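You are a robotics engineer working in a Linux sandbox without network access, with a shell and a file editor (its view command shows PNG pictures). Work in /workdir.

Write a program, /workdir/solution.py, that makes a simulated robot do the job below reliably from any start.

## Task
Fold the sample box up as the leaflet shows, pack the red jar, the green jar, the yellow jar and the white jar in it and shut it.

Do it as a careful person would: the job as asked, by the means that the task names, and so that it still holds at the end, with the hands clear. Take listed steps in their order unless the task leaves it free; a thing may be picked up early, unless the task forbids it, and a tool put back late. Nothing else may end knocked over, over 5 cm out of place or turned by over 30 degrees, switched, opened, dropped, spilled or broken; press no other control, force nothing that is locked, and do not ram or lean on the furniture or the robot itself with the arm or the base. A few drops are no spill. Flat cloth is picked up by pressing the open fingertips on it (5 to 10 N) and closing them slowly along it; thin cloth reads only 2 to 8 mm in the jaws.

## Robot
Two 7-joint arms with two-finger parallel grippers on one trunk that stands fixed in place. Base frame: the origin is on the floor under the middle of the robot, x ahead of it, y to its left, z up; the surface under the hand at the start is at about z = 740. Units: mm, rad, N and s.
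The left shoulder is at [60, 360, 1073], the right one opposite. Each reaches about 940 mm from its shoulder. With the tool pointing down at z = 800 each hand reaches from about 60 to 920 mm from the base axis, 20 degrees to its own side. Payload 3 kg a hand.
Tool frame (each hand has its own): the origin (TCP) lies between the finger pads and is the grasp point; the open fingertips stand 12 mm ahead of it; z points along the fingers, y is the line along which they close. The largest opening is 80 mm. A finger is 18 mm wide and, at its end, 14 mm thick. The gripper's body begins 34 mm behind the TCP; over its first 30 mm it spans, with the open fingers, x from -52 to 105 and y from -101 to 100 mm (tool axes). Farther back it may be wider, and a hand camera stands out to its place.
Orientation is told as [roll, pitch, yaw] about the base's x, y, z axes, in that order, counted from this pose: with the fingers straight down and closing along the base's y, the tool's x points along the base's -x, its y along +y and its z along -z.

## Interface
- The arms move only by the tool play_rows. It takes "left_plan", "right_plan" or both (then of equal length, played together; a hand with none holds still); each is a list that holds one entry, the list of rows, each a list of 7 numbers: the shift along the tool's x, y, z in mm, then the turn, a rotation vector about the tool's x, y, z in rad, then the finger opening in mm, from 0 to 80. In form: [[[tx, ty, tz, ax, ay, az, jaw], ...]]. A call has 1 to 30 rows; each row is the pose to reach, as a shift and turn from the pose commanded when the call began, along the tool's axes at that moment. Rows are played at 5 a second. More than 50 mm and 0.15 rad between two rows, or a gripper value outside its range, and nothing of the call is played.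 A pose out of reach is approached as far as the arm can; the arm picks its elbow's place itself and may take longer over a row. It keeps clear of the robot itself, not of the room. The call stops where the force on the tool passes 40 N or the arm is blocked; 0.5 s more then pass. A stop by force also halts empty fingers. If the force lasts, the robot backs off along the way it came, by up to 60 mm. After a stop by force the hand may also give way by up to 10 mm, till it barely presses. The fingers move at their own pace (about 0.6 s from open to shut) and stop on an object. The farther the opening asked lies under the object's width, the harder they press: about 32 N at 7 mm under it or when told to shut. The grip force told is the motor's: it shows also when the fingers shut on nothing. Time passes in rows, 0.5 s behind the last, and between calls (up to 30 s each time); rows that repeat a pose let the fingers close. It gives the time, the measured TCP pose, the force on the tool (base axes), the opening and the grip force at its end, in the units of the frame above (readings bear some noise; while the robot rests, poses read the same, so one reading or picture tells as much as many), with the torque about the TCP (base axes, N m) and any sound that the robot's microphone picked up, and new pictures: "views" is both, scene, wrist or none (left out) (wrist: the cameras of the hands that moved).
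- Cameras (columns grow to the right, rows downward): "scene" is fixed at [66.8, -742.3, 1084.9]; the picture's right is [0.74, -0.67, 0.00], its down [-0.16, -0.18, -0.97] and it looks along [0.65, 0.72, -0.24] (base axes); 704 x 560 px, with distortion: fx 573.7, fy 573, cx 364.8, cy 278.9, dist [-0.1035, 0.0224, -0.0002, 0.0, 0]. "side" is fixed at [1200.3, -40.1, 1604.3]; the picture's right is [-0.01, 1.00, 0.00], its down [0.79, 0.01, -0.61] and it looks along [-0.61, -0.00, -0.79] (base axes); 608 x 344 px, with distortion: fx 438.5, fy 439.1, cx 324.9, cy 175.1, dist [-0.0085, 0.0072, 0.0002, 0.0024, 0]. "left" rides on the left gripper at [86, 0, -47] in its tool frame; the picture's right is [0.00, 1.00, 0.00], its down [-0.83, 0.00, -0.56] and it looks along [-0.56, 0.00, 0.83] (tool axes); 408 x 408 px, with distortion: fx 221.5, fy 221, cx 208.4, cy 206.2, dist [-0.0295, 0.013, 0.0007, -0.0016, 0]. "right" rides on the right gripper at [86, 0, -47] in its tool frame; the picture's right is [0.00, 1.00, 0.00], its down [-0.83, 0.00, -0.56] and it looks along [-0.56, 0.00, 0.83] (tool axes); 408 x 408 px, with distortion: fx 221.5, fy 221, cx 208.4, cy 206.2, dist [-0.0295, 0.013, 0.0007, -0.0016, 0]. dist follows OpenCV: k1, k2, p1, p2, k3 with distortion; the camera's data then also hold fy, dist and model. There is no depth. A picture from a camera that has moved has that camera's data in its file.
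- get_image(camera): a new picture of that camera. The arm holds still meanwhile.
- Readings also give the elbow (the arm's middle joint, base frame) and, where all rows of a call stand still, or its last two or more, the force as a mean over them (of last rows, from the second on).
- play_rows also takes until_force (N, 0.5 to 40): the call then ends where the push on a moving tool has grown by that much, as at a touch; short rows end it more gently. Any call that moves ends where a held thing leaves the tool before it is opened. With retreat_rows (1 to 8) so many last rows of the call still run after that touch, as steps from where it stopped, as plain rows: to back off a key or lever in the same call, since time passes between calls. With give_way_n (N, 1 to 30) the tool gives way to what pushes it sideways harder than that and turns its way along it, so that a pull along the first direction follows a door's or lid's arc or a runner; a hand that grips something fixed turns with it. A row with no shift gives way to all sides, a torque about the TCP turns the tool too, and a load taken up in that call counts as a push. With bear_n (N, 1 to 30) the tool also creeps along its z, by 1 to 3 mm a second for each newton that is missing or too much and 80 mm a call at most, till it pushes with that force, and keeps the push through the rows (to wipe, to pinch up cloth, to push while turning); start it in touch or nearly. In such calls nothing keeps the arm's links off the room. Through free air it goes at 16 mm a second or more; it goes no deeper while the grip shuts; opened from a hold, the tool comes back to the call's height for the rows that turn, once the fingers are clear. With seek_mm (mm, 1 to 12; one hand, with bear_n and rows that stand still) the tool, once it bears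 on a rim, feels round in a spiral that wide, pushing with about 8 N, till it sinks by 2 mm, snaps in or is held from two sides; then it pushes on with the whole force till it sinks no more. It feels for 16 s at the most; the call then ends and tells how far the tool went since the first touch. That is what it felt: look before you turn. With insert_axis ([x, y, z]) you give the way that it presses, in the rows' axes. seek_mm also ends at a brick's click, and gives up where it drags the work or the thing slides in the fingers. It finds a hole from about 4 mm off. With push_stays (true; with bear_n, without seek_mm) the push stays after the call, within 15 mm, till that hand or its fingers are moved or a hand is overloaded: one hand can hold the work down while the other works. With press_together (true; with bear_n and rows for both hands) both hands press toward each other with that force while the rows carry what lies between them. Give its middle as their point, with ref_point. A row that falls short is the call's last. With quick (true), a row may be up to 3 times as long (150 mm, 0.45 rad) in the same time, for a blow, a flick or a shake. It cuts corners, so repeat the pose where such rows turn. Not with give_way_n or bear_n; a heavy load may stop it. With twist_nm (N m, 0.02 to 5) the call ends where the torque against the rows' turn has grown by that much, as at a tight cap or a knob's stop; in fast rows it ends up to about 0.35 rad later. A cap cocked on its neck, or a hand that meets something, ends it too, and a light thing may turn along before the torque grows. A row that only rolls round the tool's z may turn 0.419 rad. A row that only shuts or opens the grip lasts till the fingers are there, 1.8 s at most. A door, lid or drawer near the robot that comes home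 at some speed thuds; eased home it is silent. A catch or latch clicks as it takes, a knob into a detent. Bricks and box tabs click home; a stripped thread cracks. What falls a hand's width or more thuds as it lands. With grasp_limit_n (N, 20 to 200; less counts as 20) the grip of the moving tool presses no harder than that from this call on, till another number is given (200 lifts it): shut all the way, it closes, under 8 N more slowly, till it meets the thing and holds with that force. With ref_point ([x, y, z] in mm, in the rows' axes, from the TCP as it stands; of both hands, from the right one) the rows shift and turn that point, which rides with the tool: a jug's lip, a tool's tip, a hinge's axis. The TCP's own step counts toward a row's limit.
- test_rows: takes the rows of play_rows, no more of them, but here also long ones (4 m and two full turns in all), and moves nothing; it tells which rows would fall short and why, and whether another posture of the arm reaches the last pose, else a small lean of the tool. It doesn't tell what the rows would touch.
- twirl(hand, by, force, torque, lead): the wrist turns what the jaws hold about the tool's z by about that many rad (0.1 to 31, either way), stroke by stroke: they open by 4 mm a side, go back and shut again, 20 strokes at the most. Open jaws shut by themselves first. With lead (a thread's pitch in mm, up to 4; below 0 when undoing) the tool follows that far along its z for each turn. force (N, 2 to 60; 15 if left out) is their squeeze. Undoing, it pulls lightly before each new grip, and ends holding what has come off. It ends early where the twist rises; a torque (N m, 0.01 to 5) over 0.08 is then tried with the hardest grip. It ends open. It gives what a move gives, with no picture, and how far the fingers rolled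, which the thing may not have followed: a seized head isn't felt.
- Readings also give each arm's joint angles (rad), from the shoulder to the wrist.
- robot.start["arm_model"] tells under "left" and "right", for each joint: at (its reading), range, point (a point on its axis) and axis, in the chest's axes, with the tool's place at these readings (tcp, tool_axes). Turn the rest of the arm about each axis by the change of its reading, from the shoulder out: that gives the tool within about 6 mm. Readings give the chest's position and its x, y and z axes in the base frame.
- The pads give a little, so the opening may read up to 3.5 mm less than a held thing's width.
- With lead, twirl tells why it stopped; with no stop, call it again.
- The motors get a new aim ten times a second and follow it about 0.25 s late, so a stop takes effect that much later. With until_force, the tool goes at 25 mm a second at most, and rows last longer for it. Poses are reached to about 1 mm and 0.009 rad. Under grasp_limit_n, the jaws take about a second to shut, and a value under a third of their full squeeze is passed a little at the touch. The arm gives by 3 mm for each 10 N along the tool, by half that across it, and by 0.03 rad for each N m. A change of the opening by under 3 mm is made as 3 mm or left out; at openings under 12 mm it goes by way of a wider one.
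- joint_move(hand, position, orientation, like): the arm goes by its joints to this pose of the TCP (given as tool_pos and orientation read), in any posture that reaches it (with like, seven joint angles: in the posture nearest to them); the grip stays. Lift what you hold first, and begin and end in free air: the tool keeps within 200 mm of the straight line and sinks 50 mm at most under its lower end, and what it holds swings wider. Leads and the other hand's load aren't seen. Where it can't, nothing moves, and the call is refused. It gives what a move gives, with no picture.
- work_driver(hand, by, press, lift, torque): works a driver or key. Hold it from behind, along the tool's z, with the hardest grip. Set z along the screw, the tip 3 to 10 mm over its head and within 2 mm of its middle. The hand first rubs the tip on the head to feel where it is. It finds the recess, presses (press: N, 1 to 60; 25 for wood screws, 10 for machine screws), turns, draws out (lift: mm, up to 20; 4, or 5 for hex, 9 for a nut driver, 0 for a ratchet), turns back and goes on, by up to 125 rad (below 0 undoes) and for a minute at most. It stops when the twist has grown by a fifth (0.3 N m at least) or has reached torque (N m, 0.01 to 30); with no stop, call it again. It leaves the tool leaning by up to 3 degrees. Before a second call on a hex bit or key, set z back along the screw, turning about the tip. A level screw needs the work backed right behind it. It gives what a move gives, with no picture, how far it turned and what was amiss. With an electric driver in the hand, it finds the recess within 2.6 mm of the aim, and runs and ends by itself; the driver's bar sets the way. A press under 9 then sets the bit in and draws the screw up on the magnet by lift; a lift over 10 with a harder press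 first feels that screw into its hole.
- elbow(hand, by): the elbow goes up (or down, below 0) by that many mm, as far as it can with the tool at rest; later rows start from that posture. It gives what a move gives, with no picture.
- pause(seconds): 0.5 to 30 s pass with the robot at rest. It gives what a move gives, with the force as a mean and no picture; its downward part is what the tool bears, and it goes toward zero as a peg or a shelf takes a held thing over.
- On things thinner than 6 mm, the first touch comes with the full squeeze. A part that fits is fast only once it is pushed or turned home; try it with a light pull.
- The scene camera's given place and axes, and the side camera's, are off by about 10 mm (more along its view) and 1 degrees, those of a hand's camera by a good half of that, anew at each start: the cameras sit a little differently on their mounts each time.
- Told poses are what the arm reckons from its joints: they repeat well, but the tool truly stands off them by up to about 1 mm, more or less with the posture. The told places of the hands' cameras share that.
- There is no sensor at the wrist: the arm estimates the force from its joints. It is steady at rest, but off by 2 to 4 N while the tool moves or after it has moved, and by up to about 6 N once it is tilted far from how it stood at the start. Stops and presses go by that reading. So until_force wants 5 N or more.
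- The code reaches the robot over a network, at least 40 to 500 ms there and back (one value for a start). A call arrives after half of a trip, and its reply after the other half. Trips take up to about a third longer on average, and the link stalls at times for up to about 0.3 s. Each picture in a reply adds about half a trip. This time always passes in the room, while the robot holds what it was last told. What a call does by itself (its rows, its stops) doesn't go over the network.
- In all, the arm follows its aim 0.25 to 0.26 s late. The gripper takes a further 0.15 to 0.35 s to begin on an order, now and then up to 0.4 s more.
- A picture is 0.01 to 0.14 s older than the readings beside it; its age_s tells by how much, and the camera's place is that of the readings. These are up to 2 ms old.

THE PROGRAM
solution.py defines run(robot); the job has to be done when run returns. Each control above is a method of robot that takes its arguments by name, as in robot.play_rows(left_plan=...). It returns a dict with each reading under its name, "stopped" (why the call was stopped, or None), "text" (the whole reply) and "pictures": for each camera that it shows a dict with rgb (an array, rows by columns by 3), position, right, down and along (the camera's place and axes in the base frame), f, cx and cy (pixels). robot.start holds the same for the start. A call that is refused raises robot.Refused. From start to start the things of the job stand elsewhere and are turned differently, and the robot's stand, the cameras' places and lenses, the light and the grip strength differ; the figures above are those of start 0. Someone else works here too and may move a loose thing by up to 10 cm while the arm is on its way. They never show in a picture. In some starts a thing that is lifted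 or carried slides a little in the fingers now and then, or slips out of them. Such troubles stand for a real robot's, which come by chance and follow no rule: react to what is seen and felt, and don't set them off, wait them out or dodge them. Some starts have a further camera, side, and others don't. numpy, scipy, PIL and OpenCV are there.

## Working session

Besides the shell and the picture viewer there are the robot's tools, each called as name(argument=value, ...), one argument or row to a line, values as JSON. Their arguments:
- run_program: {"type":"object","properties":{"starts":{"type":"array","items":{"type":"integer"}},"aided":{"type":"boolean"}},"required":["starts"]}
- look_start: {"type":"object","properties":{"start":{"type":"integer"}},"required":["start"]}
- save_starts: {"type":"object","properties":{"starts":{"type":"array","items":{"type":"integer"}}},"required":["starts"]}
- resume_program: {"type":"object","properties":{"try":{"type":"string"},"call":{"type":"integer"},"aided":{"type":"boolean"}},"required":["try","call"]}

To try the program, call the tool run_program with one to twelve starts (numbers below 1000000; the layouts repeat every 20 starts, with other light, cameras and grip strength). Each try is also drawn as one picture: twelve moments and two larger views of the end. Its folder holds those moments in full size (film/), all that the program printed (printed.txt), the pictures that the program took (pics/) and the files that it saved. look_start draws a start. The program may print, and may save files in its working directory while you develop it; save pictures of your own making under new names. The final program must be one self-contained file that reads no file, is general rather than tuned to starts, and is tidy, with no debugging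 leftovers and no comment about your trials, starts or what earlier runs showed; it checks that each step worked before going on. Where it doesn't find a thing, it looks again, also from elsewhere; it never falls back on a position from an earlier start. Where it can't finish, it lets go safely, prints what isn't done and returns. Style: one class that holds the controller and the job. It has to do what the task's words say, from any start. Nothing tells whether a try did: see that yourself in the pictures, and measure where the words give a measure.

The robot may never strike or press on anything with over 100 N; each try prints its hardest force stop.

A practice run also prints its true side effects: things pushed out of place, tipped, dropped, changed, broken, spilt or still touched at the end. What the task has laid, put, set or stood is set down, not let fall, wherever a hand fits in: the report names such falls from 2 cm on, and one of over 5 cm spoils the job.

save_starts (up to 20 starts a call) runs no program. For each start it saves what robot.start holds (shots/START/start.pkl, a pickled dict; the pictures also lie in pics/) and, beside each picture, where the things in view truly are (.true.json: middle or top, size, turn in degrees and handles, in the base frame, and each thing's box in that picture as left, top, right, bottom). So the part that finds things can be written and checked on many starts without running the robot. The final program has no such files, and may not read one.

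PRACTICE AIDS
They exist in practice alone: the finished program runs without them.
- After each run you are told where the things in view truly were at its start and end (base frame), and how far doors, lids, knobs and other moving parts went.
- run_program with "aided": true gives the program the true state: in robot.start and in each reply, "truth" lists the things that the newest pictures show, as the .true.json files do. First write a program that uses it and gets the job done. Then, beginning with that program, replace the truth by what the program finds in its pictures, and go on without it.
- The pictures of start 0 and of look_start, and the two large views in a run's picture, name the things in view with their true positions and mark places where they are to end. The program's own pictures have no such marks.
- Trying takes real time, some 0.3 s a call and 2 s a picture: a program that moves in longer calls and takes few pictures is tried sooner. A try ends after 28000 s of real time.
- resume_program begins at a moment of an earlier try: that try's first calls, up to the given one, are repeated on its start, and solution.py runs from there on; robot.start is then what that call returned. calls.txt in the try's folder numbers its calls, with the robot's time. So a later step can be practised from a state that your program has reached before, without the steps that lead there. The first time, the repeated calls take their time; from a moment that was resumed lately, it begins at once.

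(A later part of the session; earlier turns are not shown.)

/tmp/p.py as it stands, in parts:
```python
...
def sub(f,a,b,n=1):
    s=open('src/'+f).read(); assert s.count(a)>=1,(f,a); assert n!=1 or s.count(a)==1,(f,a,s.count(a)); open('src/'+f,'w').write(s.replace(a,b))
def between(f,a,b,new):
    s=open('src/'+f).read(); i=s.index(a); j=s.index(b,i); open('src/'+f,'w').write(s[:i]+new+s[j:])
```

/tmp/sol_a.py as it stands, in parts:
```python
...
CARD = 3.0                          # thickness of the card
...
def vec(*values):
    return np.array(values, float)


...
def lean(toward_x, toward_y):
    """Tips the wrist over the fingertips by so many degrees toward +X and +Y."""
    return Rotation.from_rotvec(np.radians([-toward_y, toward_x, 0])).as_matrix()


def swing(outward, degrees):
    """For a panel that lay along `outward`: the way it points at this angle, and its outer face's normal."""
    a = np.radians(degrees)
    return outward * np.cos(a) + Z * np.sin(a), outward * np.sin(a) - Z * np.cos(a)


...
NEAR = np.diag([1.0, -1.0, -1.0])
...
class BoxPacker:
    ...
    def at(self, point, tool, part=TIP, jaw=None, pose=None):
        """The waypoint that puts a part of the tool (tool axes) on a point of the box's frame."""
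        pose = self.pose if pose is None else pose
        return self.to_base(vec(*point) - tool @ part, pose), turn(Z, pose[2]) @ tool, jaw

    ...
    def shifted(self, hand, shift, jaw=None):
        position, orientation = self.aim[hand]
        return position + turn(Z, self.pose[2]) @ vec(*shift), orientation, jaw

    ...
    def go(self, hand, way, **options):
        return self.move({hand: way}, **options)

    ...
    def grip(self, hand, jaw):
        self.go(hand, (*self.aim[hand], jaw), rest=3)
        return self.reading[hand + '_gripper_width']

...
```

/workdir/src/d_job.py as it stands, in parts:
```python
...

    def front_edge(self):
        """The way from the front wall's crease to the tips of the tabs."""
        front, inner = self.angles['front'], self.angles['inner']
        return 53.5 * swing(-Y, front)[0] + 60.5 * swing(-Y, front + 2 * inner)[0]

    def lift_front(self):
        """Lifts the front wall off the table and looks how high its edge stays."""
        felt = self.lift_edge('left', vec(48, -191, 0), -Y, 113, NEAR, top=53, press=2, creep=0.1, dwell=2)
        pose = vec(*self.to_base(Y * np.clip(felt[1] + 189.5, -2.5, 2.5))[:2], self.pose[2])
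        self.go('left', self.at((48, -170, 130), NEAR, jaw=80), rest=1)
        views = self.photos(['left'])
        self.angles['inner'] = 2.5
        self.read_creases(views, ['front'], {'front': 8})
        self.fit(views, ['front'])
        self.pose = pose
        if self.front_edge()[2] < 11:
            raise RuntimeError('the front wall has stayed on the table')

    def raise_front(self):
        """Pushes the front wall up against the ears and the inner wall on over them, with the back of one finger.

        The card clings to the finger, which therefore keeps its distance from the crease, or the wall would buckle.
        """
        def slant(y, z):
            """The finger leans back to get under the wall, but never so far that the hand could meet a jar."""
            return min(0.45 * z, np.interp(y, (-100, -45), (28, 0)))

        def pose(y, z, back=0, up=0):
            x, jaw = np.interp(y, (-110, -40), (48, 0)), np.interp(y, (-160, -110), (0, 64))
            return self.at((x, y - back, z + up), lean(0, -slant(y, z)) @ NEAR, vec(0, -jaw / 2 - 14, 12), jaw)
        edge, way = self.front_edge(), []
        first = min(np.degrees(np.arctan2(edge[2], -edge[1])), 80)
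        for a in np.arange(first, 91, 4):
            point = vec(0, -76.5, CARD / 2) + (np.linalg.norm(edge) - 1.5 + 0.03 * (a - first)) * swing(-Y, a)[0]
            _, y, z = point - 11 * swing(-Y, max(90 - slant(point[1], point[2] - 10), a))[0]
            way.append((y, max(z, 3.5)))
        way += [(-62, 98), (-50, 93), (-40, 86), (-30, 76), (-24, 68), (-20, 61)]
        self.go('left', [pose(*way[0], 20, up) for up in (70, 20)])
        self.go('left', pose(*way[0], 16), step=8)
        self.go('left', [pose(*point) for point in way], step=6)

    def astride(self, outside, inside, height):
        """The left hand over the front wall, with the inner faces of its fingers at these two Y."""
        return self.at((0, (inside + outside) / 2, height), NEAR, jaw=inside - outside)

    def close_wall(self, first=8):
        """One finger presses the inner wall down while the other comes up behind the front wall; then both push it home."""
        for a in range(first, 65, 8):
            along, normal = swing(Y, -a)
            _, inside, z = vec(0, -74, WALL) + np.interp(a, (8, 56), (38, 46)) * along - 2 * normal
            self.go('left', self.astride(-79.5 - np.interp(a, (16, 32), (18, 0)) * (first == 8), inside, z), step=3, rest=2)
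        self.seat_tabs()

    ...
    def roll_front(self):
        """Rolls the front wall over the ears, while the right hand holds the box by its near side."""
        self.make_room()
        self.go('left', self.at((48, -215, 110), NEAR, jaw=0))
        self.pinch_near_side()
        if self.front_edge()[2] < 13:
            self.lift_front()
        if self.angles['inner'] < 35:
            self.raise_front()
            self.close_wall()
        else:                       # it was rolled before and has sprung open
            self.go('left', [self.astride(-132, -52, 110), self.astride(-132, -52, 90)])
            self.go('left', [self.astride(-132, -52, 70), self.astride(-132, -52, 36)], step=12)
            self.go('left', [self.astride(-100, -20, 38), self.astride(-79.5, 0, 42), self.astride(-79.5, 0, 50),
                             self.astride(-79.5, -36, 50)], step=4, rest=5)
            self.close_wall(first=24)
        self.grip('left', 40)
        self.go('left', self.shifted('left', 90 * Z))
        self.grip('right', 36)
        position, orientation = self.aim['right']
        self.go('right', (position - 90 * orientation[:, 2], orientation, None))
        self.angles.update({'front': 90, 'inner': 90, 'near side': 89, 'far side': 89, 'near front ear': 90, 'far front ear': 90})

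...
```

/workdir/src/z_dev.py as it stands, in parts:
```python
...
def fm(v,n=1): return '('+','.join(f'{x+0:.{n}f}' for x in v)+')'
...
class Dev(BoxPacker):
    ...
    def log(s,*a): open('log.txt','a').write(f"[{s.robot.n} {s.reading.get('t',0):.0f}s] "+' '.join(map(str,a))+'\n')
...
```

```bash
cd /workdir && cat src/c_eye.py
```

```text
    # ------------------------------------------------------------------ pictures

    def photos(self, hands=HANDS):
        return [self.develop(hand, self.note(self.robot.get_image(camera=hand))['pictures'][hand]) for hand in hands]

    def develop(self, hand, picture):
        """Prepares a hand camera's picture: how much warmer than the blue table each pixel is."""
        rgb = cv2.GaussianBlur(picture['rgb'].astype(np.float32), (0, 0), 0.7)
        light = rgb.sum(axis=2) + 15
        warmth = (rgb[..., 0] - rgb[..., 2]) / light
        level = self.table_warmth.get(hand, np.percentile(warmth, 15))
        alike = warmth[np.abs(warmth - level) < 0.03]
        if alike.size > 10000:
            level = np.median(alike)
        self.table_warmth.setdefault(hand, level)
        tint = warmth - level
        greenish = (rgb[..., 1] - (rgb[..., 0] + rgb[..., 2]) / 2) / light
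        lit = light > 110
        table, card = lit & (tint < 0.04) & (greenish < 0.04), lit & (tint > 0.13) & (np.abs(greenish) < 0.045)
        bright = light / (np.median(light[table | card]) if (table | card).any() else np.inf)
        amber = (tint > 0.25) & (greenish > 0.02) & (greenish < 0.35 * tint - 0.052)      # the jars' glass
        return {'hand': hand, 'origin': vec(*picture['position']),
                'axes': np.column_stack([picture[k] for k in ('right', 'down', 'along')]),
                'focal': vec(picture['f'], picture.get('fy', picture['f'])),
                'centre': vec(picture['cx'], picture['cy']), 'dist': picture.get('dist', [0] * 5),
                'tint': tint, 'light': light, 'table': table, 'card': card, 'amber': amber,
                'red': (greenish < -0.045) & (tint > 0.13),
                'green': (greenish > 0.04) & (tint < 0.12),
                'yellow': (greenish > 0.033) & (tint > 0.2) & (bright > 0.75) & ~amber,
                'white': (np.abs(greenish) < 0.025) & (np.abs(tint - 0.085) < 0.04) & (bright > 1.08)}

    def project(self, view, points, mount=None):
        """Pixels of points in the base frame, and whether they lie ahead of the camera."""
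        mount = self.mount[view['hand']] if mount is None else mount
        q = ((points - view['origin']) @ view['axes'] - mount[:3]) @ Rotation.from_rotvec(np.radians(mount[3:])).as_matrix()
        depth = np.maximum(q[..., 2], 20)
        x, y = q[..., 0] / depth, q[..., 1] / depth
        k1, k2, p1, p2, k3 = view['dist']
        r = np.minimum(x * x + y * y, 2.2)
        g = 1 + k1 * r + k2 * r ** 2 + k3 * r ** 3
        bent = np.stack([x * g + 2 * p1 * x * y + p2 * (r + 2 * x * x), y * g + p1 * (r + 2 * y * y) + 2 * p2 * x * y], -1)
        return bent * view['focal'] + view['centre'], q[..., 2] > 20

    @staticmethod
    def sample(image, pixels):
        pixels = pixels.astype(np.float32)
        return cv2.remap(image.astype(np.float32), pixels[..., 0], pixels[..., 1], cv2.INTER_LINEAR)

    def from_above(self, view, image, height, cells=None):
        """An image of the view, laid out on the table's map as if all it shows lay at this height."""
        cells = self.cells if cells is None else cells
        pixels, ahead = self.project(view, np.dstack([cells, np.full(cells.shape[:2], TABLE + height)]))
        return self.sample(image, pixels) * ahead

    # ------------------------------------------------------------------ the box's shape

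    @staticmethod
    def rims():
        """Points along each panel's outline, on both of its faces."""
        rims = {}
        for name, (_, _, _, outline) in PANELS.items():
            corners = np.array(outline, float)
            points, ways = [], []
            for a, b in zip(corners, np.roll(corners, -1, axis=0)):
                length = np.linalg.norm(b - a)
                for f in np.linspace(0, 1, int(length / 6) + 2)[:-1]:
                    points.append(a + f * (b - a))
                    ways.append((b - a) / length * (f > 0))
            flat = np.array([points, np.add(points, ways)])
            rims[name] = np.stack([np.dstack([flat, np.full(flat.shape[:2], z)]) for z in (1.2, CARD)])
        return rims

    def shape(self, pose, angles):
        """The rim points in the base frame: panel -> array [face, point or its neighbour, number, xyz]."""
        frames = {'base': (turn(Z, pose[2]), vec(pose[0], pose[1], TABLE))}
        for name, (parent, crease, outward, _) in PANELS.items():
            if parent:
                rotation, shift = frames[parent]
                angle = angles['inner' if name == 'top' else name]      # the wall's narrow top takes half of the roll
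                fold, pivot = turn(np.cross(outward, Z), angle), vec(*crease, CARD / 2)
                frames[name] = (rotation @ fold, shift + rotation @ (pivot - fold @ pivot))
        return {name: self.rim[name] @ rotation.T + shift for name, (rotation, shift) in frames.items()}

    @staticmethod
    def paint(size, polygons):
        mask = np.zeros(size, np.uint8)
        for points in polygons:
            if len(points) > 2:
                cv2.fillConvexPoly(mask, cv2.convexHull(np.round(points * 16).astype(np.int32)), 1, shift=4)
        return mask

    def silhouette(self, view, shape, scale=1):
        seen = (self.project(view, points[:, 0].reshape(-1, 3)) for points in shape.values())
        return self.paint(tuple(scale * n for n in view['tint'].shape), [scale * pixels[ahead] for pixels, ahead in seen])

    def mismatch(self, views, pose, angles):
        """Pixels of bare table under the box's silhouette, less the pixels of card under it."""
        shape = self.shape(pose, angles)
        masks = [self.silhouette(view, shape) > 0 for view in views]
        return sum(int(v['table'][m].sum()) - int(v['card'][m].sum()) for v, m in zip(views, masks))

    def edges(self, view, shape, reach):
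        """Pairs the silhouette's points with the card's edge against the table, up to `reach` pixels away.

        Gives (face, number) of each paired rim point, its outward direction in the picture, how far along
        that direction the edge lies, and the number of points that could have been paired.
        """
        mask = self.silhouette(view, shape, 2)
        pixels, ahead = self.project(view, np.concatenate(list(shape.values()), axis=2))
        way = pixels[1, 1] - pixels[1, 0]
        length = np.linalg.norm(way, axis=1)
        number = np.tile(np.flatnonzero((length > 0.1) & ahead.all(axis=(0, 1))), 2)
        normal = way[number, ::-1] * (1, -1) / length[number, None] * np.repeat([1, -1], len(number) // 2)[:, None]
        face = ((pixels[1, 0, number] - pixels[0, 0, number]) * normal).sum(axis=1) > 0
        start = pixels[face.astype(int), 0, number]

        def across(image, offsets, scale=1):
            return self.sample(image, scale * (start[:, None] + normal[:, None] * np.asarray(offsets)[:, None]))
        cover = across(mask, [-3, -1, 1, 2.5, 4], 2)
        outer = (cover[:, :2].min(axis=1) > 0.5) & (cover[:, 2:].max(axis=1) < 0.5)
        offsets = np.arange(-reach - 2.5, reach + 3, 0.5)
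        warm, card, table = (across(image, offsets) for image in (view['tint'] * view['light'], view['card'], view['table']))
        open_to_view = outer & ((card + table)[:, [0, -1]].min(axis=1) > 0.5)
        excess = warm[:, 5:-5] - (warm[:, 1:-9] + warm[:, 9:-1]) / 2
        crossing = (excess[:, :-1] > 0) & (excess[:, 1:] <= 0) & (card[:, 1:-10] > 0.5) & (table[:, 10:-1] > 0.5)
        place = offsets[5:-6] + 0.5 * excess[:, :-1] / np.maximum(excess[:, :-1] - excess[:, 1:], 1e-6)
        place = np.where(crossing, place, np.inf)
        place = place[np.arange(len(place)), np.abs(place).argmin(axis=1)]
        good = outer & np.isfinite(place)
        found = ((start * normal).sum(axis=1) + place)[good]
        return (face[good].astype(int), number[good]), normal[good], found, int((open_to_view | good).sum())

    def fit(self, views, creases=(), calibrate=False, reaches=(6, 3, 3), within=1.5):
        """Fits the box's pose, the creases' angles and, if asked, the cameras' mounts to the card's edges.

        Gives the share of the visible silhouette that then lies on an edge.
        """
        def unpack(p):
            mounts = dict(zip(HANDS, p[-12:].reshape(2, 6))) if calibrate else self.mount
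            return p[:3], {**self.angles, **dict(zip(creases, p[3:]))}, mounts

        def misses(p, pairs):
            pose, angles, mounts = unpack(p)
            points = np.concatenate(list(self.shape(pose, angles).values()), axis=2)[:, 0]
            return np.concatenate([(self.project(view, points[which], mounts[view['hand']])[0] * normal).sum(axis=1) - found
                                   for view, (which, normal, found, _) in zip(views, pairs)])
        p = np.concatenate([self.pose, [self.angles[c] for c in creases]] + [self.mount[h] for h in HANDS if calibrate])
        prior, spread = p.copy(), np.array([30, 30, 10] + [4] * len(creases) + [8, 8, 8, 1, 1, 1] * 2 * calibrate)
        leeway = np.array([np.inf] * 3 + [7] * len(creases) + [np.inf] * 12 * calibrate)
        for reach in reaches:
            shape = self.shape(self.pose, self.angles)
            pairs = [self.edges(view, shape, reach) for view in views]
            p = least_squares(lambda q: np.concatenate([misses(q, pairs), 0.3 * (q - prior) / spread]), p,
                              bounds=(prior - leeway, prior + leeway), loss='cauchy', f_scale=reach / 5, x_scale=spread, max_nfev=15).x
            self.pose, self.angles, self.mount = unpack(p)
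        return (np.abs(misses(p, pairs)) < within).sum() / max(sum(pair[3] for pair in pairs), 60)

    def search(self, views):
        """Finds the box anywhere on the table by sliding and turning its shadow, as a camera casts it, over the map."""
        maps = [(self.from_above(v, v['card'], CARD) - self.from_above(v, v['table'], CARD)).astype(np.float32) for v in views]
        best = (-np.inf, None)
        for yaw in range(0, 360, 3):
            shape, score = self.shape(vec(*self.pose[:2], yaw), self.angles), 0
            for view, image in zip(views, maps):
                eye, shadows = view['origin'], []
                for points in shape.values():
                    rays = points[:, 0].reshape(-1, 3) - eye
                    spots = eye + rays * (TABLE - eye[2]) / np.minimum(rays[:, 2:], -50)
                    shadows.append((spots[:, 1::-1] - self.pose[1::-1]) / self.CELL + 100)
                shadow = self.paint((201, 201), shadows)
                kernel = 2.0 * shadow - cv2.dilate(shadow, np.ones((7, 7), np.uint8))
                score = score + cv2.filter2D(image, -1, kernel.astype(np.float32), borderType=cv2.BORDER_CONSTANT)
            cell = np.unravel_index(score.argmax(), score.shape)
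            best = max(best, (score[cell], (*self.cells[cell], yaw)))
        self.pose = vec(*best[1])

    def read_creases(self, views, creases, expected):
        """Takes the angles of these creases that explain the views best; in doubt, those expected."""
        expected = tuple(expected[crease] for crease in creases)
        trials = itertools.product(np.arange(0, 111, 5 * len(creases)), repeat=len(creases))
        best = min(itertools.chain([expected], trials), key=lambda trial: (
            self.mismatch(views, self.pose, {**self.angles, **dict(zip(creases, trial))})
            + 4 * np.abs(np.subtract(trial, expected)).sum()))
        self.angles = {**self.angles, **dict(zip(creases, best))}

    def read_ear(self, name, view):
        """A folded ear has only card behind it: takes the angle at which its cut edges lie on the most contrast."""
        contrast = cv2.GaussianBlur(np.minimum(np.hypot(*np.gradient(np.log(view['light']))), 0.05), (0, 0), 1)
        cut = np.abs(self.rim[name][0, 0, :, 1]) > 85

        def score(angle):
            points = self.shape(self.pose, {**self.angles, name: angle})[name][:, 0, cut]
            return self.sample(contrast, self.project(view, points)[0]).mean()
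        self.angles[name] = max(range(33, 121, 3), key=score)

    def check_unmoved(self, *hands):
        shape = self.shape(self.pose, self.angles)
        for view in self.photos(hands):
            under = cv2.erode(self.silhouette(view, shape), np.ones((11, 11), np.uint8)) > 0
            if view['table'][under].sum() > 0.03 * under.sum() + 300:
                raise RuntimeError('the box has been moved')

    # ------------------------------------------------------------------ the table and the jars

    @staticmethod
    def stand_out(image, grain):
        """For each cell of a map: by how much a disc of a jar's size there exceeds the ring around it."""
        radius = np.linalg.norm(np.mgrid[-24:25:grain, -24:25:grain], axis=0)
        disc, ring = radius < JAR_RADIUS - 0.5, (radius > JAR_RADIUS + 0.5) & (radius < 24.5)
        return cv2.filter2D(image.astype(np.float32), -1, disc / disc.sum() - ring / ring.sum())

    def patches(self, view, mask):
        """Places where the mask shows something of a jar's size, with table or card around it."""
        close = np.linalg.norm(self.cells - view['origin'][:2], axis=2) < 1.5 * (view['origin'][2] - TABLE)
        rough = self.stand_out(self.from_above(view, mask, JAR_HEIGHT), self.CELL) * close
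        ground = self.from_above(view, view['table'] | view['card'], JAR_HEIGHT)
        for _ in range(6):
            if rough.max() < 0.25:
                return
            middle = self.cells[np.unravel_index(rough.argmax(), rough.shape)]
            distance = np.linalg.norm(self.cells - middle, axis=2)
            rough[distance < 16] = 0
            if ground[(distance > 26) & (distance < 45)].mean() > 0.35:
                yield middle

    def find_jar(self, name, view):
        """How well the most lid-like patch of the jar's colour stands out, and its place."""
        radius = np.linalg.norm(AROUND, axis=2)
        best = (0, None)
        for middle in self.patches(view, view[name]):
            shade = self.from_above(view, view[name] * view['light'], JAR_HEIGHT, middle + AROUND)
            alike = np.exp(-((shade / max(np.percentile(shade[radius < 17], 65), 1) - 1) / 0.22) ** 2)
            fine = self.stand_out(alike, 1) * (radius < 20)
            if fine.max() > best[0]:
                best = (fine.max(), middle + AROUND[fine >= fine.max() - 0.01].mean(axis=0))
        return best

    def jar_outline(self, eye, place, axis):
        """Where around a place the eye sees a jar's cap and label, and where its amber foot, if it lies along `axis`."""
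        side = X if axis[2] else np.cross(Z, axis)
        ring = JAR_RADIUS * np.array([turn(axis, a) @ side for a in range(0, 360, 20)])
        centre = vec(*place, TABLE + (JAR_HEIGHT / 2 if axis[2] else JAR_RADIUS))
        parts = []
        for start, end in ((-7, 15), (-15, -7)):
            rays = np.vstack([centre + ring + along * axis for along in (start, end)]) - eye
            spots = (eye + rays * (TABLE + JAR_HEIGHT - eye[2]) / rays[:, 2:])[:, :2] - place - AROUND[0, 0]
            parts.append(self.paint(AROUND.shape[:2], [spots[:, ::-1]]) > 0)
        top, foot = parts
        return (top, foot & ~top) if (eye - centre) @ axis > -7 else (top & ~foot, foot)

    def read_jar(self, name, view):
        """Finds a jar however it lies: how well it fits, its place, and the way from its foot to its cap."""
        def total(image, zone):
            return cv2.filter2D(image, -1, zone.astype(np.float32), borderType=cv2.BORDER_CONSTANT)
        best = (0, None, None)
        for middle in self.patches(view, view[name] | view['amber']):
            if any(np.linalg.norm(middle - place) < 30 for other, place in self.jars.items() if other != name):
                continue
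            colour, amber = (self.from_above(view, view[key], JAR_HEIGHT, middle + AROUND).astype(np.float32) for key in (name, 'amber'))
            for axis in [Z, -Z] + [turn(Z, a) @ X for a in range(0, 360, 6)]:
                top, foot = self.jar_outline(view['origin'], middle, axis)
                whole = top | foot
                border = (cv2.dilate(whole.astype(np.uint8), np.ones((9, 9), np.uint8)) > 0) & ~whole
                match = (total(colour, top) + total(amber, foot)) / whole.sum() - total(colour + amber, border) / border.sum()
                if match.max() > best[0]:
                    best = (match.max(), middle + AROUND[match >= match.max() - 0.005].mean(axis=0), axis)
        return best

    def map_table(self, views):
        """Notes where these views show bare table and where they show jars."""
        for view in views:
            close = np.linalg.norm(self.cells - view['origin'][:2], axis=2) < 2 * (view['origin'][2] - TABLE)
            self.bare |= close & (self.from_above(view, view['table'], 0) > 0.6)
        for name in JARS:
            match, place = max((self.find_jar(name, view) for view in views), key=lambda found: found[0])
            if match > (0.7 if name == 'white' else 0.55):      # the floor and the leaflet are white, too
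                self.jars[name] = place
                self.covered |= np.linalg.norm(self.cells - place, axis=2) < 45

    def sight(self, name, view):
        """Takes from a view where a jar is and whether it has fallen over; tells whether the view shows it."""
        self.map_table([view])
        (match, place), axis = self.find_jar(name, view), Z
        if match < 0.78:
            match, place, axis = self.read_jar(name, view)
        self.jars.pop(name, None)
        if match > 0.5:
            self.jars[name], self.axis[name] = place, axis
        return name in self.jars

    def free_table(self):
        """The table's front edge, and for each y of the map how far out the table is free."""
        shape = self.shape(self.pose, dict.fromkeys(PANELS, 0.0))
        outlines = [(points[0, 0, :, 1::-1] - self.cells[0, 0, ::-1]) / self.CELL for points in shape.values()]
        self.covered |= self.paint(self.bare.shape, outlines) > 0
        bare = cv2.morphologyEx(self.bare.astype(np.uint8), cv2.MORPH_OPEN, np.ones((3, 3), np.uint8))
        _, patches, sizes, _ = cv2.connectedComponentsWithStats(bare)
        top = np.isin(patches, 1 + np.flatnonzero(sizes[1:, cv2.CC_STAT_HEIGHT] * self.CELL > 200))
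        xs, ys = self.cells[:, 0, 0], self.cells[0, :, 1]
        edge = np.percentile(xs[top.argmax(axis=0)][(np.abs(ys) < 450) & top.any(axis=0)], 35)
        blocked = (cv2.morphologyEx(bare | self.covered, cv2.MORPH_CLOSE, np.ones((9, 9), np.uint8)) == 0) & (xs[:, None] > edge + 220)
        blocked[-1] = True
        return edge, xs[blocked.argmax(axis=0)]

    # ------------------------------------------------------------------ looking

    def look_down(self, places, height=420):
        """Pictures straight down from over these places (hand -> x, y)."""
        tool = turn(Y, 34) @ NEUTRAL
        self.rise(200)
        self.move({hand: (vec(*place, TABLE + height) - tool @ CAMERA, tool, 80) for hand, place in places.items()}, rest=1)
        return self.photos(places)

    def perch(self, height, swivel=0):
        """Takes the hands over the box's two ends, from where their cameras face each other, and takes pictures."""
        self.rise(height)
        for hand, y, tool in (('left', -150, FRONT), ('right', 245, BACK)):
            if self.aim[hand][1][2, 2] > -0.6 or abs(self.reading[hand + '_joint angles'][2]) > 1.3:
                self.rise(280)
                with contextlib.suppress(self.robot.Refused):
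                    self.take_posture(hand, self.at((0, y, 280), tool))
        square = np.clip(180 - self.pose[2], -45, 45) if swivel else 0
        ways = {'left': self.at((0.7 * swivel, -130, height), turn(Z, square + swivel) @ FRONT, jaw=80),
                'right': self.at((0.7 * swivel, 245, height), turn(Z, square - swivel) @ BACK, jaw=80)}
        self.move(ways, rest=1)
        for hand in HANDS:
            if abs(self.reading[hand + '_joint angles'][2]) > 0.45:
                self.note(self.robot.elbow(hand=hand, by=250))
        return self.photos()

    def find_box(self):
        """Looks for the box from high above, from one place after another till its outline fits."""
        last_seen = self.pose
        for x, y in ((540, -200), (470, -330), (620, -100)):
            views = self.look_down({'left': (x + 20, y + 460), 'right': (x, y)})
            for _ in range(2):
                self.search(views)
            if self.fit(views, reaches=(12, 7, 4), within=5) > 0.5:
                return views
            self.pose = last_seen
        raise RuntimeError('the box is not to be seen')

    def survey(self):
        """Finds the flat blank, uses it to calibrate the hand cameras, and maps the table."""
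        views = self.find_box()
        for swivel in (150, 80, 0):
            views += self.perch(140, swivel)
        if self.fit(views, calibrate=True, reaches=(16, 10, 6, 3, 3)) < 0.75:
            self.mount = {hand: np.zeros(6) for hand in HANDS}
            raise RuntimeError('the pictures of the blank do not agree')
        self.map_table(views)
        self.views = views[-2:]
        self.fit(self.views)

    def look(self, *groups, height=140):
        """Measures the box's pose and the angles in each group of creases anew."""
        for lost in (False, True, True):
            if lost:
                self.map_table(self.find_box())
            self.views = self.perch(height)
            pose, expected = self.pose, dict(self.angles)
            for reaches in ((14, 6), (6, 3)):
                for group in groups:
                    self.read_creases(self.views, group, expected)
                self.fit(self.views, reaches=reaches)
            if self.fit(self.views, [crease for group in groups for crease in group]) > 0.6:
                self.map_table(self.views)
                return
            self.pose, self.angles = pose, expected
        raise RuntimeError('the box does not look as it should')
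```

```bash
cd /workdir && cat src/z_dev.py dev/mk dev/x dev/S dev/P; cat /tmp/exp_roll.txt; cat /tmp/p.py
```

```text
# ---- development only
import pickle, traceback
SHORT = {'left side':'far side','right side':'near side','left front ear':'far front ear','right front ear':'near front ear','left back ear':'far back ear','right back ear':'near back ear','front wall':'front','inner wall':'inner','back wall':'back','lid':'lid','left lid wing':'far wing','right lid wing':'near wing','lid flap':'flap'}
def ab(n): return ''.join(w[0] for w in n.split()) if ' ' in n else n[:3]
def fm(v,n=1): return '('+','.join(f'{x+0:.{n}f}' for x in v)+')'
class Spy:
    def __init__(s, robot, dev): s.r=robot; s.dev=dev; s.start=robot.start; s.Refused=robot.Refused; s.n=0
    def __getattr__(s, k):
        def f(**kw):
            s.n+=1; r=getattr(s.r,k)(**kw); d=s.dev
            for t in r.get('truth') or []: d.T[t['name']]=t; d.Tn[t['name']]=s.n
            st=r.get('stopped')
            who='<'.join(f.name for f in traceback.extract_stack()[-2:-7:-1] if f.name not in('move','go','<lambda>','run'))
            open('trace.txt','a').write(f"{s.n} {r.get('t')} {k} {who} "+' '.join(f"{h[0].upper()}{fm(d.to_box(np.array(r[h+'_tool_pos'])))}F{fm(np.array(r[h+'_wrist_force'])@turn(Z,d.pose[2]),0)}w{r[h+'_gripper_width']:.0f}q{r[h+'_joint angles'][2]:.1f}" for h in HANDS if h+'_tool_pos' in r)+f" {(st or '')[:90]} {r.get('heard') or ''}\n")
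            if 'left_joint angles' in r: open('joints.txt','a').write(f"{s.n} "+' '.join(str(x) for h in HANDS for x in r[h+'_joint angles'])+'\n')
            for l in str(r.get('text')).splitlines():
                if l and not re.match(r'(t:|left_|right_|chest|stops so|stopped|heard|(left|right) joints allow|(left|right) hand out of reach|truth|picture)',l) and k!='get_image': d.log('  NOTE',who,l[:150])
            if st and 'changed' not in st: d.log('  stop',who,st[:100])
            tx=str(r.get('text'))
            if 'out of reach' in tx and k!='elbow': d.log('  TEXT',who,[l.replace('out of reach, approached as far as the arm can','')[:120] for l in tx.splitlines() if 'out of reach' in l])
            if r.get('heard'): d.log('  heard',r['heard'])
            return r
        return f
class Dev(BoxPacker):
    def __init__(s, robot):
        s.T={}; s.Tn={}; s.q=None; s.jm={}; super().__init__(Spy(robot,s))
    def log(s,*a): open('log.txt','a').write(f"[{s.robot.n} {s.reading.get('t',0):.0f}s] "+' '.join(map(str,a))+'\n')
    def fit(s,*a,**k): s.q=super().fit(*a,**k); return s.q
    def find_jar(s,n,v):
        r=super().find_jar(n,v); s.jm[n]=r[0]; return r
    def sight(s,n,v):
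        r=super().sight(n,v); t=s.T.get(n+' jar')
        s.log('  there',n,round(v['origin'][2]-787),r,'%.2f'%s.jm[n],fm(s.jars[n]-t['centre'][:2]) if t and n in s.jars else '',fm(s.axis[n]) if s.axis[n][2]<1 else ''); return r
    def stand_up(s,n): s.log('  STAND',n,fm(s.jars[n],0),fm(s.axis[n])); super().stand_up(n)
    def report(s,tag,creases=()):
        o=f'{tag} q{s.q:.2f} {fm(s.pose,0)}'; b=s.T.get('sample box')
        if b: o+=f" err{fm((s.pose[:2]-b['centre'][:2])@turn(Z,s.pose[2])[:2,:2])}y{(s.pose[2]-b['yaw']+180)%360-180:.1f}"+(f" tilt{b['tilt']}" if b['tilt'] else '')
        for k,v in SHORT.items():
            t=s.T.get('sample box '+k,{}).get('now')
            if v in creases or (t is not None and s.Tn['sample box '+k]>=s.robot.n-1 and abs(t-s.angles[v])>7): o+=f" {ab(v)}={s.angles[v]:.0f}"+(f"/{t:.0f}" if t is not None else '')
        s.log(o)
        pickle.dump({k:getattr(s,k) for k in KEEP},open(f'state_{s.robot.n:03d}.pkl','wb'))
    def jarlog(s):
        s.log('  jars',*[f"{n[0]}{fm(p-s.T[n+' jar']['centre'][:2],0) if n+' jar' in s.T else fm(p,0)}" for n,p in s.jars.items()])
    def survey(s):
        try: super().survey()
        finally:
            s.report('survey'); e,d=s.free_table(); s.log('  mount',*[fm(m) for m in s.mount.values()],'edge',e,'depth',fm(d[40:230:20],0)); s.jarlog()
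    def look(s,*g,**k):
        try: super().look(*g,**k)
        finally: s.report('look',[c for x in g for c in x])
    def read_ear(s,n,v):
        super().read_ear(n,v); s.report('look',[n])
    def raise_front(s):
        s.log('  edge',fm(s.front_edge()[1:]+(-76.5,1.5),0),fm([s.angles['front'],s.angles['inner']],0),'q%.2f'%(s.q or 0)); super().raise_front()
    def slide(s,t): s.log('  slide',fm(t,0)); super().slide(t)
    def set_down(s,p,*a,**k): s.log('  set',s.carried,fm(p,0)); super().set_down(p,*a,**k)
    def let_go(s):
        import sys; s.log('  TROUBLE',sys.exc_info()[1]); super().let_go()
    def steps(s):
        for what,act,m,done in list(super().steps())[FIRST:LAST]:
            def a(what=what,act=act,n=itertools.count()): s.log('==',what,next(n) or ''); act()
            yield what,a,m,done
KEEP=('clicks','mount','table_warmth','bare','covered','pose','angles','jars','axis')
FIRST,LAST,STATE=0,99,None
def run(robot):
    d=Dev(robot)
    if STATE:
        import base64,zlib
        for k,v in pickle.loads(zlib.decompress(base64.b64decode(STATE))).items(): setattr(d,k,v)
    d.run(); d.log('end')
#!/bin/bash
# mk [final] | mk FIRST LAST [state.pkl]
cd /workdir; cat src/a_head.py src/b_arm.py src/c_eye.py src/d_job.py > solution.py
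[ "$1" = final ] && exit
cat src/z_dev.py >> solution.py
[ -n "$1" ] && echo "FIRST,LAST=$1,$2" >> solution.py
[ -n "$3" ] && python3 -c "
import base64,zlib,sys; print('STATE=%r'%base64.b64encode(zlib.compress(open('$3','rb').read())))" >> solution.py
python3 -c "import ast;ast.parse(open('solution.py').read())"
#!/bin/bash
# x state.pkl < experiment body (function body using s)
cd /workdir; dev/mk 0 0 $1
{ cat <<'F'
def tr(s,tag,*names,cam='scene'):
    s.robot.get_image(camera=cam); r=s.reading
    s.log(tag,*[f"{ab(n)}={s.T.get('sample box '+n,{}).get('now')}" for n in names],*[f"{h[0].upper()}{fm(s.to_box(s.measured(h)[0]))}F{fm(np.array(r[h+'_wrist_force'])@turn(Z,s.pose[2]),0)}w{r[h+'_gripper_width']:.1f}" for h in HANDS])
def experiment(s):
F
sed 's/^/    /'; echo "Dev.run=experiment"; } >> solution.py
python3 -c "import ast;ast.parse(open('solution.py').read())"
#!/usr/bin/env python3
import sys,glob,os,re
runs=sorted(os.listdir('/workdir/runs')); n=sys.argv[1] if len(sys.argv)>1 else runs[-1].split('_')[0]
for d in [r for r in runs if r.startswith(n+'_')]:
    if len(sys.argv)>2 and not any(d.endswith('start'+a) for a in sys.argv[2:]): continue
    out=[]; qs=[]; errs=[]
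    for l in open(f'/workdir/runs/{d}/log.txt'):
        m=re.match(r'\[(\d+) (\d+)s\] (.*)',l.rstrip())
        if not m: continue
        c,t,x=m.groups(); x=x.strip()
        if x.startswith('=='):
            if re.search(r'\d$',x): out.append(f'\n  [{c}] AGAIN {x[3:]}:')
            continue
        if x.startswith(('look','survey')):
            q=float(re.search(r'q([\d.]+)',x).group(1)); qs.append(q); e=re.search(r'err\(([-\d.]+),([-\d.]+)\)y([-\d.]+)(.*)',x)
            if e:
                errs.append([float(v) for v in e.groups()[:3]]); rest=e.group(4).strip()
            else: rest=x.split(')',1)[1].strip()
            if x.startswith('survey'): out.append(x.split(' err')[0][7:])
            rest=' '.join(w for w in rest.split() if not re.fullmatch(r'\w+=-?\d+/-?\d+',w) or abs(eval(w.split('=')[1].replace('/','-')))>3 or w[:3] in('bac','lid'))
            if rest: out.append(rest+';')
        elif x.startswith('mount'): out.append('edge'+x.split('edge')[1].split('depth')[0][:4])
        elif x.startswith('jars'): 
            if len(qs)==1 or re.search(r'[(,]-?(\d\d|[6-9])',x): out.append(x)
        elif x.startswith('there'):
            w=x.split(); e=max(map(abs,eval(w[5]))) if len(w)>5 else 0
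            if w[3]!='True' or float(w[4])<0.78 or e>2.5: out.append('{'+x[6:]+'}')
        elif x.startswith('edge'): out.append('E'+x[5:])
        elif x.startswith('slide'): out.append('>'+x[6:])
        elif x.startswith('set'): out.append(x.split()[1])
        elif x.startswith('heard'): out.append('*'+x[6:]+'*')
        elif 'held thing' in x and ('close_wall' in x or 'seat_tabs' in x): pass
        elif x=='end': out.append(f'END {c} {t}s')
        else: out.append(f'\n  [{c}] {x[:110]}\n   ')
    import numpy as np
    E=np.array(errs or [[0,0,0]])
    print(f'## {d} qmin {min(qs or [0])} err {np.median(E,0).round(1)} max {np.abs(E).max(0)}\n   ',' '.join(out))
    p=open(f'/workdir/runs/{d}/printed.txt').read()
    if 'Traceback' in p: print(p[p.index('Traceback'):][-700:])
#!/usr/bin/env python3
# P run call call ... -> sheet of the pictures taken at those calls
import sys,glob,cv2,numpy as np
run=sys.argv[1]
imgs=[int(l.split()[0]) for l in open(f'/workdir/runs/{run}/trace.txt') if l.split()[2]=='get_image']
fs=[f for f in sorted(glob.glob(f'/workdir/runs/{run}/pics/*.png')) if not f.split('/')[-1].startswith('000')]
m=dict(zip(imgs,fs[-len(imgs):]))
ims=[cv2.imread(m[int(c)]) for c in sys.argv[2:]]
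h=max(a.shape[0] for a in ims); w=max(a.shape[1] for a in ims); cols=min(4,len(ims))
ims=[np.pad(a,((0,h-a.shape[0]),(0,w-a.shape[1]),(0,0))) for a in ims]
while len(ims)%cols: ims.append(ims[0]*0)
cv2.imwrite('/tmp/m.png',np.vstack([np.hstack(ims[i:i+cols]) for i in range(0,len(ims),cols)]))
def t(tag):
    s.robot.get_image(camera='scene'); T=s.T
    f,tp,i=[T.get('sample box '+n,{}).get('now',0) for n in ('front wall','wall top','inner wall')]
    e=vec(0,-76.5,1.5)+53.5*swing(-Y,f)[0]+6.5*swing(-Y,f+tp)[0]+54*swing(-Y,f+tp+i)[0]
    p,r=s.measured('left'); tip=s.to_box(p+r@vec(0,-s.reading['left_gripper_width']/2-14,12))
    s.log('T',tag,f,tp,i,'edge',fm(e[1:],0),'tip',fm(tip[1:],0),'F',fm((np.array(s.reading['left_wrist_force'])@turn(Z,s.pose[2]))[1:],0),'give',fm(s.give()[:2]))
go=s.go
def stepwise(hand,way,**o):
    if isinstance(way,list) and o.get('step')==6 and len(way)>5:
        t('ready')
        for k in range(0,len(way),3): go(hand,way[k:k+3],**o); t(k)
    else: return go(hand,way,**o)
s.go=stepwise
s.roll_front(); t('end'); s.log('clicks',s.clicks)
import re
def sub(f,a,b,n=1):
    s=open('src/'+f).read(); assert s.count(a)>=1,(f,a); assert n!=1 or s.count(a)==1,(f,a,s.count(a)); open('src/'+f,'w').write(s.replace(a,b))
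def between(f,a,b,new):
    s=open('src/'+f).read(); i=s.index(a); j=s.index(b,i); open('src/'+f,'w').write(s[:i]+new+s[j:])
```

```bash
cd /workdir && cp -r src /tmp/src_069 && cat runs/069_start46/log.txt | cut -c1-200 | head -40; grep -n "look\|==" runs/064_start46/log.txt | tail -14 | cut -c1-200; ls runs/064_start46/state_* | tail -8
```

```text
[6 516s]   edge (-174,53) (13,14) q0.00
[9 519s] T ready 10.1 27.6 3.0 edge (-175,50) tip (-185,42) F (-3,2) give (0.0,0.1)
[11 521s] T 0 17.0 30.6 4.8 edge (-165,65) tip (-161,57) F (-4,-1) give (-0.1,0.0)
[13 522s] T 3 25.2 36.8 6.9 edge (-147,80) tip (-145,73) F (-3,-2) give (0.1,0.1)
[15 524s] T 6 34.7 41.8 7.7 edge (-127,92) tip (-127,87) F (-6,0) give (0.1,-0.1)
[17 526s] T 9 43.5 45.5 8.8 edge (-108,98) tip (-108,96) F (-6,-2) give (0.3,-0.2)
[19 528s] T 12 18.3 28.1 3.8 edge (-166,64) tip (-87,101) F (-3,0) give (-0.3,0.4)
[21 530s] T 15 18.3 28.1 3.8 edge (-166,64) tip (-51,93) F (-4,1) give (0.0,0.1)
[23 533s] T 18 18.3 28.1 3.8 edge (-166,64) tip (-24,68) F (-3,2) give (0.0,0.1)
[25 534s] T 21 18.3 28.1 3.8 edge (-166,64) tip (-20,61) F (-3,2) give (0.0,0.1)
25:[178 338s] look q0.95 (524,-144,178) fbe=87
26:[178 338s] == fold the far front ear in 
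27:[194 374s] look q0.94 (525,-144,178) fs=75 ns=75 ffe=88
28:[194 374s] look q0.94 (525,-144,178) ffe=84
29:[194 374s] == roll the front wall over the ears 
30:[255 504s] look q0.94 (525,-144,178) fs=75 ns=79 fro=13 inn=14
31:[255 504s] == roll the front wall over the ears 1
32:[308 617s] look q0.95 (526,-144,178) fs=75 ns=79 fro=13 inn=13
33:[308 617s] == roll the front wall over the ears 2
34:[361 729s] look q0.97 (526,-143,178) fs=75 ns=79 fro=14 inn=13
35:[361 729s] == roll the front wall over the ears 3
36:[414 842s] look q0.97 (526,-143,178) fs=75 ns=79 fro=14 inn=13
37:[414 842s] == roll the front wall over the ears 4
38:[467 955s] look q0.96 (526,-143,179) fs=75 ns=79 fro=13 inn=13
runs/064_start46/state_162.pkl
runs/064_start46/state_178.pkl
runs/064_start46/state_194.pkl
runs/064_start46/state_255.pkl
runs/064_start46/state_308.pkl
runs/064_start46/state_361.pkl
runs/064_start46/state_414.pkl
runs/064_start46/state_467.pkl
```

```bash
cd /workdir && python3 - <<'E'
import sys; sys.path.insert(0,'/tmp')
from p import *
between('d_job.py','    def front_edge(self):','    def lift_front(self):','''    def front_edge(self, front=None, inner=None):
        """The way from the front wall's crease to the tips of the tabs, as they stand or at these angles."""
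        if front is None:
            front, inner = self.angles['front'], self.angles['inner']
        return 53.5 * swing(-Y, front)[0] + 60.5 * swing(-Y, front + 2 * inner)[0]

''')
between('d_job.py','    def raise_front(self):','    def astride(self','''    def push_front(self, edges, overlap, last, buckled):
        """Pushes with the back of one finger just under each of these (edge, slope) of the inner wall, then on through `last`."""
        def slant(y, z):
            """The finger leans back to get under the wall, but never so far that the hand could meet a jar."""
            return min(0.45 * z, 28 if buckled else np.interp(y, (-100, -45), (28, 0)))

        def pose(y, z, back=0, up=0):
            x, jaw = np.interp(y, (-110, -40), (48, 0)), np.interp(y, (-160, -110), (0, 45 if buckled else 64))
            return self.at((x, y - back, z + up), lean(0, -slant(y, z)) @ NEAR, vec(0, -jaw / 2 - 14, 12), jaw)
        way = []
        for edge, slope in edges:
            point = vec(0, -76.5, CARD / 2) + edge
            _, y, z = point - overlap * swing(-Y, max(90 - slant(point[1], point[2] - 10), slope))[0]
            way.append((y, max(z, 3.5)))
        self.go('left', [pose(*way[0], 20, up) for up in (70, 20)])
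        self.go('left', pose(*way[0], 16), step=8)
        self.go('left', [pose(*point) for point in way + last], step=6)

    def raise_front(self):
        """Pushes the front wall up against the ears and the inner wall on over them.

        The card clings to the finger, which therefore keeps its distance from the crease, or the wall would buckle.
        """
        edge = self.front_edge()
        first = min(np.degrees(np.arctan2(edge[2], -edge[1])), 80)
        edges = [((np.linalg.norm(edge) - 1.5 + 0.03 * (a - first)) * swing(-Y, a)[0], a) for a in np.arange(first, 91, 4)]
        self.push_front(edges, 11, [(-62, 98), (-50, 93), (-40, 86), (-30, 76), (-24, 68), (-20, 61)], buckled=False)
        self.close_wall()

    def raise_buckled_front(self):
        """Once the top crease has given, the inner wall folds over first, and the second finger stands the front wall up."""
        first, edges = min(self.angles['front'], 60), []
        for front in np.arange(first, 64, 4):
            bend = min(max(2 * self.angles['inner'], np.interp(front, (13, 43, 60), (30, 54, 85)) * (front > first)), 150 - front)
            edges.append((self.front_edge(front, bend / 2), front + bend))
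        self.push_front(edges, 15, [(-44, 66), (-34, 63), (-27.5, 61)], buckled=True)
        self.go('left', self.astride(-79.5, -37, 50), step=3, rest=2)
        self.close_wall(first=24)

''')
between('d_job.py',"        if self.angles['inner'] < 35:\n","        self.grip('left', 40)\n        self.go('left', self.shifted('left', 90 * Z))\n        self.grip('right', 36)",'''        if self.angles['inner'] < 7:
            self.raise_front()
        else:
            self.raise_buckled_front()
''')
sub('z_dev.py','''    def raise_front(s):
        s.log('  edge',fm(s.front_edge()[1:]+(-76.5,1.5),0),fm([s.angles['front'],s.angles['inner']],0),'q%.2f'%(s.q or 0)); super().raise_front()''','''    def push_front(s,*a,**k):
        s.log('  edge',fm(s.front_edge()[1:]+(-76.5,1.5),0),fm([s.angles['front'],s.angles['inner']],0),'q%.2f'%(s.q or 0)); super().push_front(*a,**k)''')
E
dev/x runs/064_start46/state_255.pkl < /tmp/exp_roll.txt
```

```text
(no output)
```

resume_program(
  try="064_start46",
  call=255,
  aided=true,
)

```text
start 46: the program crashed; ended at 538 s after 25 calls; force stops 1, the hardest at 45 N; side effects: sample box roll is still touched; sample box inner is still touched; sample box right side is still touched; picture: runs/070_start46/film.png
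truly, at the start (base frame, mm): sample box middle [577.0, -138.0, 741.0], turned -151.0 degrees; red jar middle [685.0, 312.0, 755.0], turned 26.0 degrees; sample box inside top [577.0, -140.0, 743.0], turned -151.0 degrees; green jar middle [659.0, 214.0, 755.0], turned -39.0 degrees; yellow jar middle [526.0, 193.0, 755.0], turned -99.0 degrees; white jar middle [666.0, 142.0, 755.0], turned 10.0 degrees; sample box right side middle [478.0, -194.0, 741.0], turned to -0.0 degrees (shut 90.0, open 0.0); sample box right back ear middle [528.0, -283.0, 741.0], turned to 0.0 degrees (shut 90.0, open 0.0); sample box right front ear middle [428.0, -105.0, 741.0], turned to -0.0 degrees (shut 90.0, open 0.0); sample box back wall middle [627.0, -228.0, 741.0], turned to -0.0 degrees (shut 90.0, open 0.0); sample box front wall middle [526.0, -48.0, 741.0], turned to -0.0 degrees (shut 90.0, open 0.0); sample box wall top middle [511.0, -22.0, 741.0], turned to -0.0 degrees (shut 90.0, open 0.0); sample box right lid wing middle [588.0, -367.0, 741.0], turned to 0.0 degrees (shut 90.0, open 0.0); sample box inner wall middle [497.0, 3.0, 741.0], turned to -0.0 degrees (shut 90.0, open 0.0); sample box left side middle [675.0, -83.0, 741.0], turned to -0.0 degrees (shut 90.0, open 0.0); sample box lid middle [675.0, -314.0, 741.0], turned to 0.0 degrees (shut 90.0, open 0.0)
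truly, at the end (base frame, mm): sample box middle [530.0, -154.0, 742.0], turned 173.0 degrees; red jar middle [685.0, 312.0, 755.0], turned 26.0 degrees; sample box inside top [529.0, -156.0, 743.0], turned 173.0 degrees; green jar middle [659.0, 214.0, 755.0], turned -39.0 degrees; yellow jar middle [526.0, 193.0, 755.0], turned -99.0 degrees; white jar middle [666.0, 142.0, 755.0], turned 10.0 degrees; sample box inner wall middle [536.0, -98.0, 795.0], turned to 12.9 degrees (shut 90.0, open 0.0); sample box wall top middle [540.0, -69.0, 794.0], turned to 90.1 degrees (shut 90.0, open 0.0); sample box right back ear middle [464.0, -221.0, 769.0], turned to 88.5 degrees (shut 90.0, open 0.0); sample box front wall middle [539.0, -72.0, 767.0], turned to 76.4 degrees (shut 90.0, open 0.0); sample box right side middle [443.0, -144.0, 768.0], turned to 88.9 degrees (shut 90.0, open 0.0); sample box right front ear middle [481.0, -76.0, 769.0], turned to 93.5 degrees (shut 90.0, open 0.0); sample box left front ear middle [597.0, -100.0, 769.0], turned to 114.4 degrees (shut 90.0, open 0.0); sample box back wall middle [518.0, -257.0, 742.0], turned to -0.3 degrees (shut 90.0, open 0.0); sample box left side middle [616.0, -164.0, 768.0], turned to 88.6 degrees (shut 90.0, open 0.0); sample box left back ear middle [578.0, -235.0, 769.0], turned to 86.3 degrees (shut 90.0, open 0.0)
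truly, parts that move: sample box right side turns from 90 (shut) to 0 (open) degrees: -0 at the start, -0 to 90.8 on the way, 88.9 at the end; sample box right back ear turns from 90 (shut) to 0 (open) degrees: 0 at the start, 0 to 88.5 on the way, 88.5 at the end; sample box right front ear turns from 90 (shut) to 0 (open) degrees: -0 at the start, -0 to 93.5 on the way, 93.5 at the end; sample box back wall turns from 90 (shut) to 0 (open) degrees: -0 at the start, -1 to -0 on the way, -0.3 at the end; sample box front wall turns from 90 (shut) to 0 (open) degrees: -0 at the start, -0 to 76.5 on the way, 76.4 at the end; sample box wall top turns from 90 (shut) to 0 (open) degrees: -0 at the start, -0 to 93 on the way, 90.1 at the end; sample box right lid wing turns from 90 (shut) to 0 (open) degrees: 0 at the start, 0 to 0.2 on the way, 0.2 at the end; sample box inner wall turns from 90 (shut) to 0 (open) degrees: -0 at the start, -0 to 16.1 on the way, 12.9 at the end
Traceback (most recent call last):
  File "solution.py", line 1443, in run
    d.run(); d.log('end')
    ~~~~~^^
  File "solution.py", line 1463, in experiment
    s.roll_front(); t('end'); s.log('clicks',s.clicks)
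    ~~~~~~~~~~~~^^
  File "solution.py", line 1016, in roll_front
    self.raise_buckled_front()
    ~~~~~~~~~~~~~~~~~~~~~~~~^^
  File "solution.py", line 970, in raise_buckled_front
    self.close_wall(first=24)
    ~~~~~~~~~~~~~~~^^^^^^^^^^
  File "solution.py", line 981, in close_wall
    self.go('left', self.astride(-79.5 - np.interp(a, (16, 32), (18, 0)) * (first == 8), inside, z), step=3, rest=2)
    ~~~~~~~^^^^^^^^^^^^^^^^^^^^^^^^^^^^^^^^^^^^^^^^^^^^^^^^^^^^^^^^^^^^^^^^^^^^^^^^^^^^^^^^^^^^^^^^^^^^^^^^^^^^^^^^^
  File "solution.py", line 1461, in stepwise
    else: return go(hand,way,**o)
                 ~~^^^^^^^^^^^^^^
  File "solution.py", line 224, in go
    return self.move({hand: way}, **options)
           ~~~~~~~~~^^^^^^^^^^^^^^^^^^^^^^^^
  File "solution.py", line 218, in move
    raise RuntimeError('a hand ran into something')
RuntimeError: a hand ran into something
```

```bash
cd /workdir && cat runs/070_start46/log.txt | cut -c1-200; tail -8 runs/070_start46/trace.txt | cut -c1-260; ls runs/070_start46/pics | tail -5
```

```text
[6 516s]   edge (-174,53) (13,14) q0.00
[9 519s] T ready 10.1 27.6 3.0 edge (-175,50) tip (-186,39) F (-3,3) give (-0.1,0.1)
[11 522s] T 0 19.8 34.4 6.2 edge (-157,72) tip (-152,58) F (-3,-2) give (0.0,-0.3)
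[13 524s] T 3 31.8 41.9 7.8 edge (-132,89) tip (-131,75) F (-5,-1) give (0.1,-0.3)
[15 525s] T 6 42.4 52.0 10.5 edge (-102,96) tip (-105,84) F (-6,2) give (0.1,-0.6)
[17 528s] T 9 47.7 77.1 13.5 edge (-68,82) tip (-73,78) F (-5,2) give (0.2,-0.5)
[19 531s] T 12 54.9 90.3 12.6 edge (-52,69) tip (-40,71) F (-19,18) give (-0.7,-3.4)
[21 532s] T 15 57.8 88.8 11.9 edge (-49,70) tip (-35,72) F (-22,25) give (-1.2,-4.3)
[25 537s]   stop play<stepwise<close_wall stopped in row 3 (left hand): the force on the tool passed its limit at 45 N (the readings are from 
18 530.7 play_rows play<stepwise<push_front L(-3.8,-78.0,64.6)F(4,-19,18)w46q0.5 R(87.0,49.4,42.7)F(-2,10,-0)w5q0.3  
19 None get_image t<stepwise<push_front<push_front<raise_buckled_front   
20 532.0 play_rows play<stepwise<push_front L(-5.9,-73.0,65.9)F(2,-22,25)w46q0.4 R(87.5,50.4,42.7)F(-1,12,0)w5q0.3  
21 None get_image t<stepwise<push_front<push_front<raise_buckled_front   
22 534.1 play_rows play<stepwise<raise_buckled_front L(-2.9,-57.8,67.5)F(2,-5,11)w42q-0.1 R(86.9,47.5,41.9)F(-3,5,-2)w5q0.3  
23 535.8 play_rows play<stepwise<close_wall L(-2.5,-56.2,66.4)F(7,-8,24)w42q-0.1 R(86.9,47.5,41.7)F(-3,5,-1)w5q0.3  
24 537.3 play_rows play<stepwise<close_wall L(-2.6,-56.0,66.2)F(9,-9,35)w42q-0.1 R(86.9,47.5,41.8)F(-4,5,-1)w5q0.3  
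25 538.4 play_rows play<stepwise<close_wall L(-3.2,-54.5,68.0)F(3,-1,6)w43q-0.1 R(85.9,47.9,41.8)F(-5,1,-1)w3q0.3 stopped in row 3 (left hand): the force on the tool passed its limit at 45 N (the readings 
318_scene.png
320_scene.json
320_scene.png
322_scene.json
322_scene.png
```

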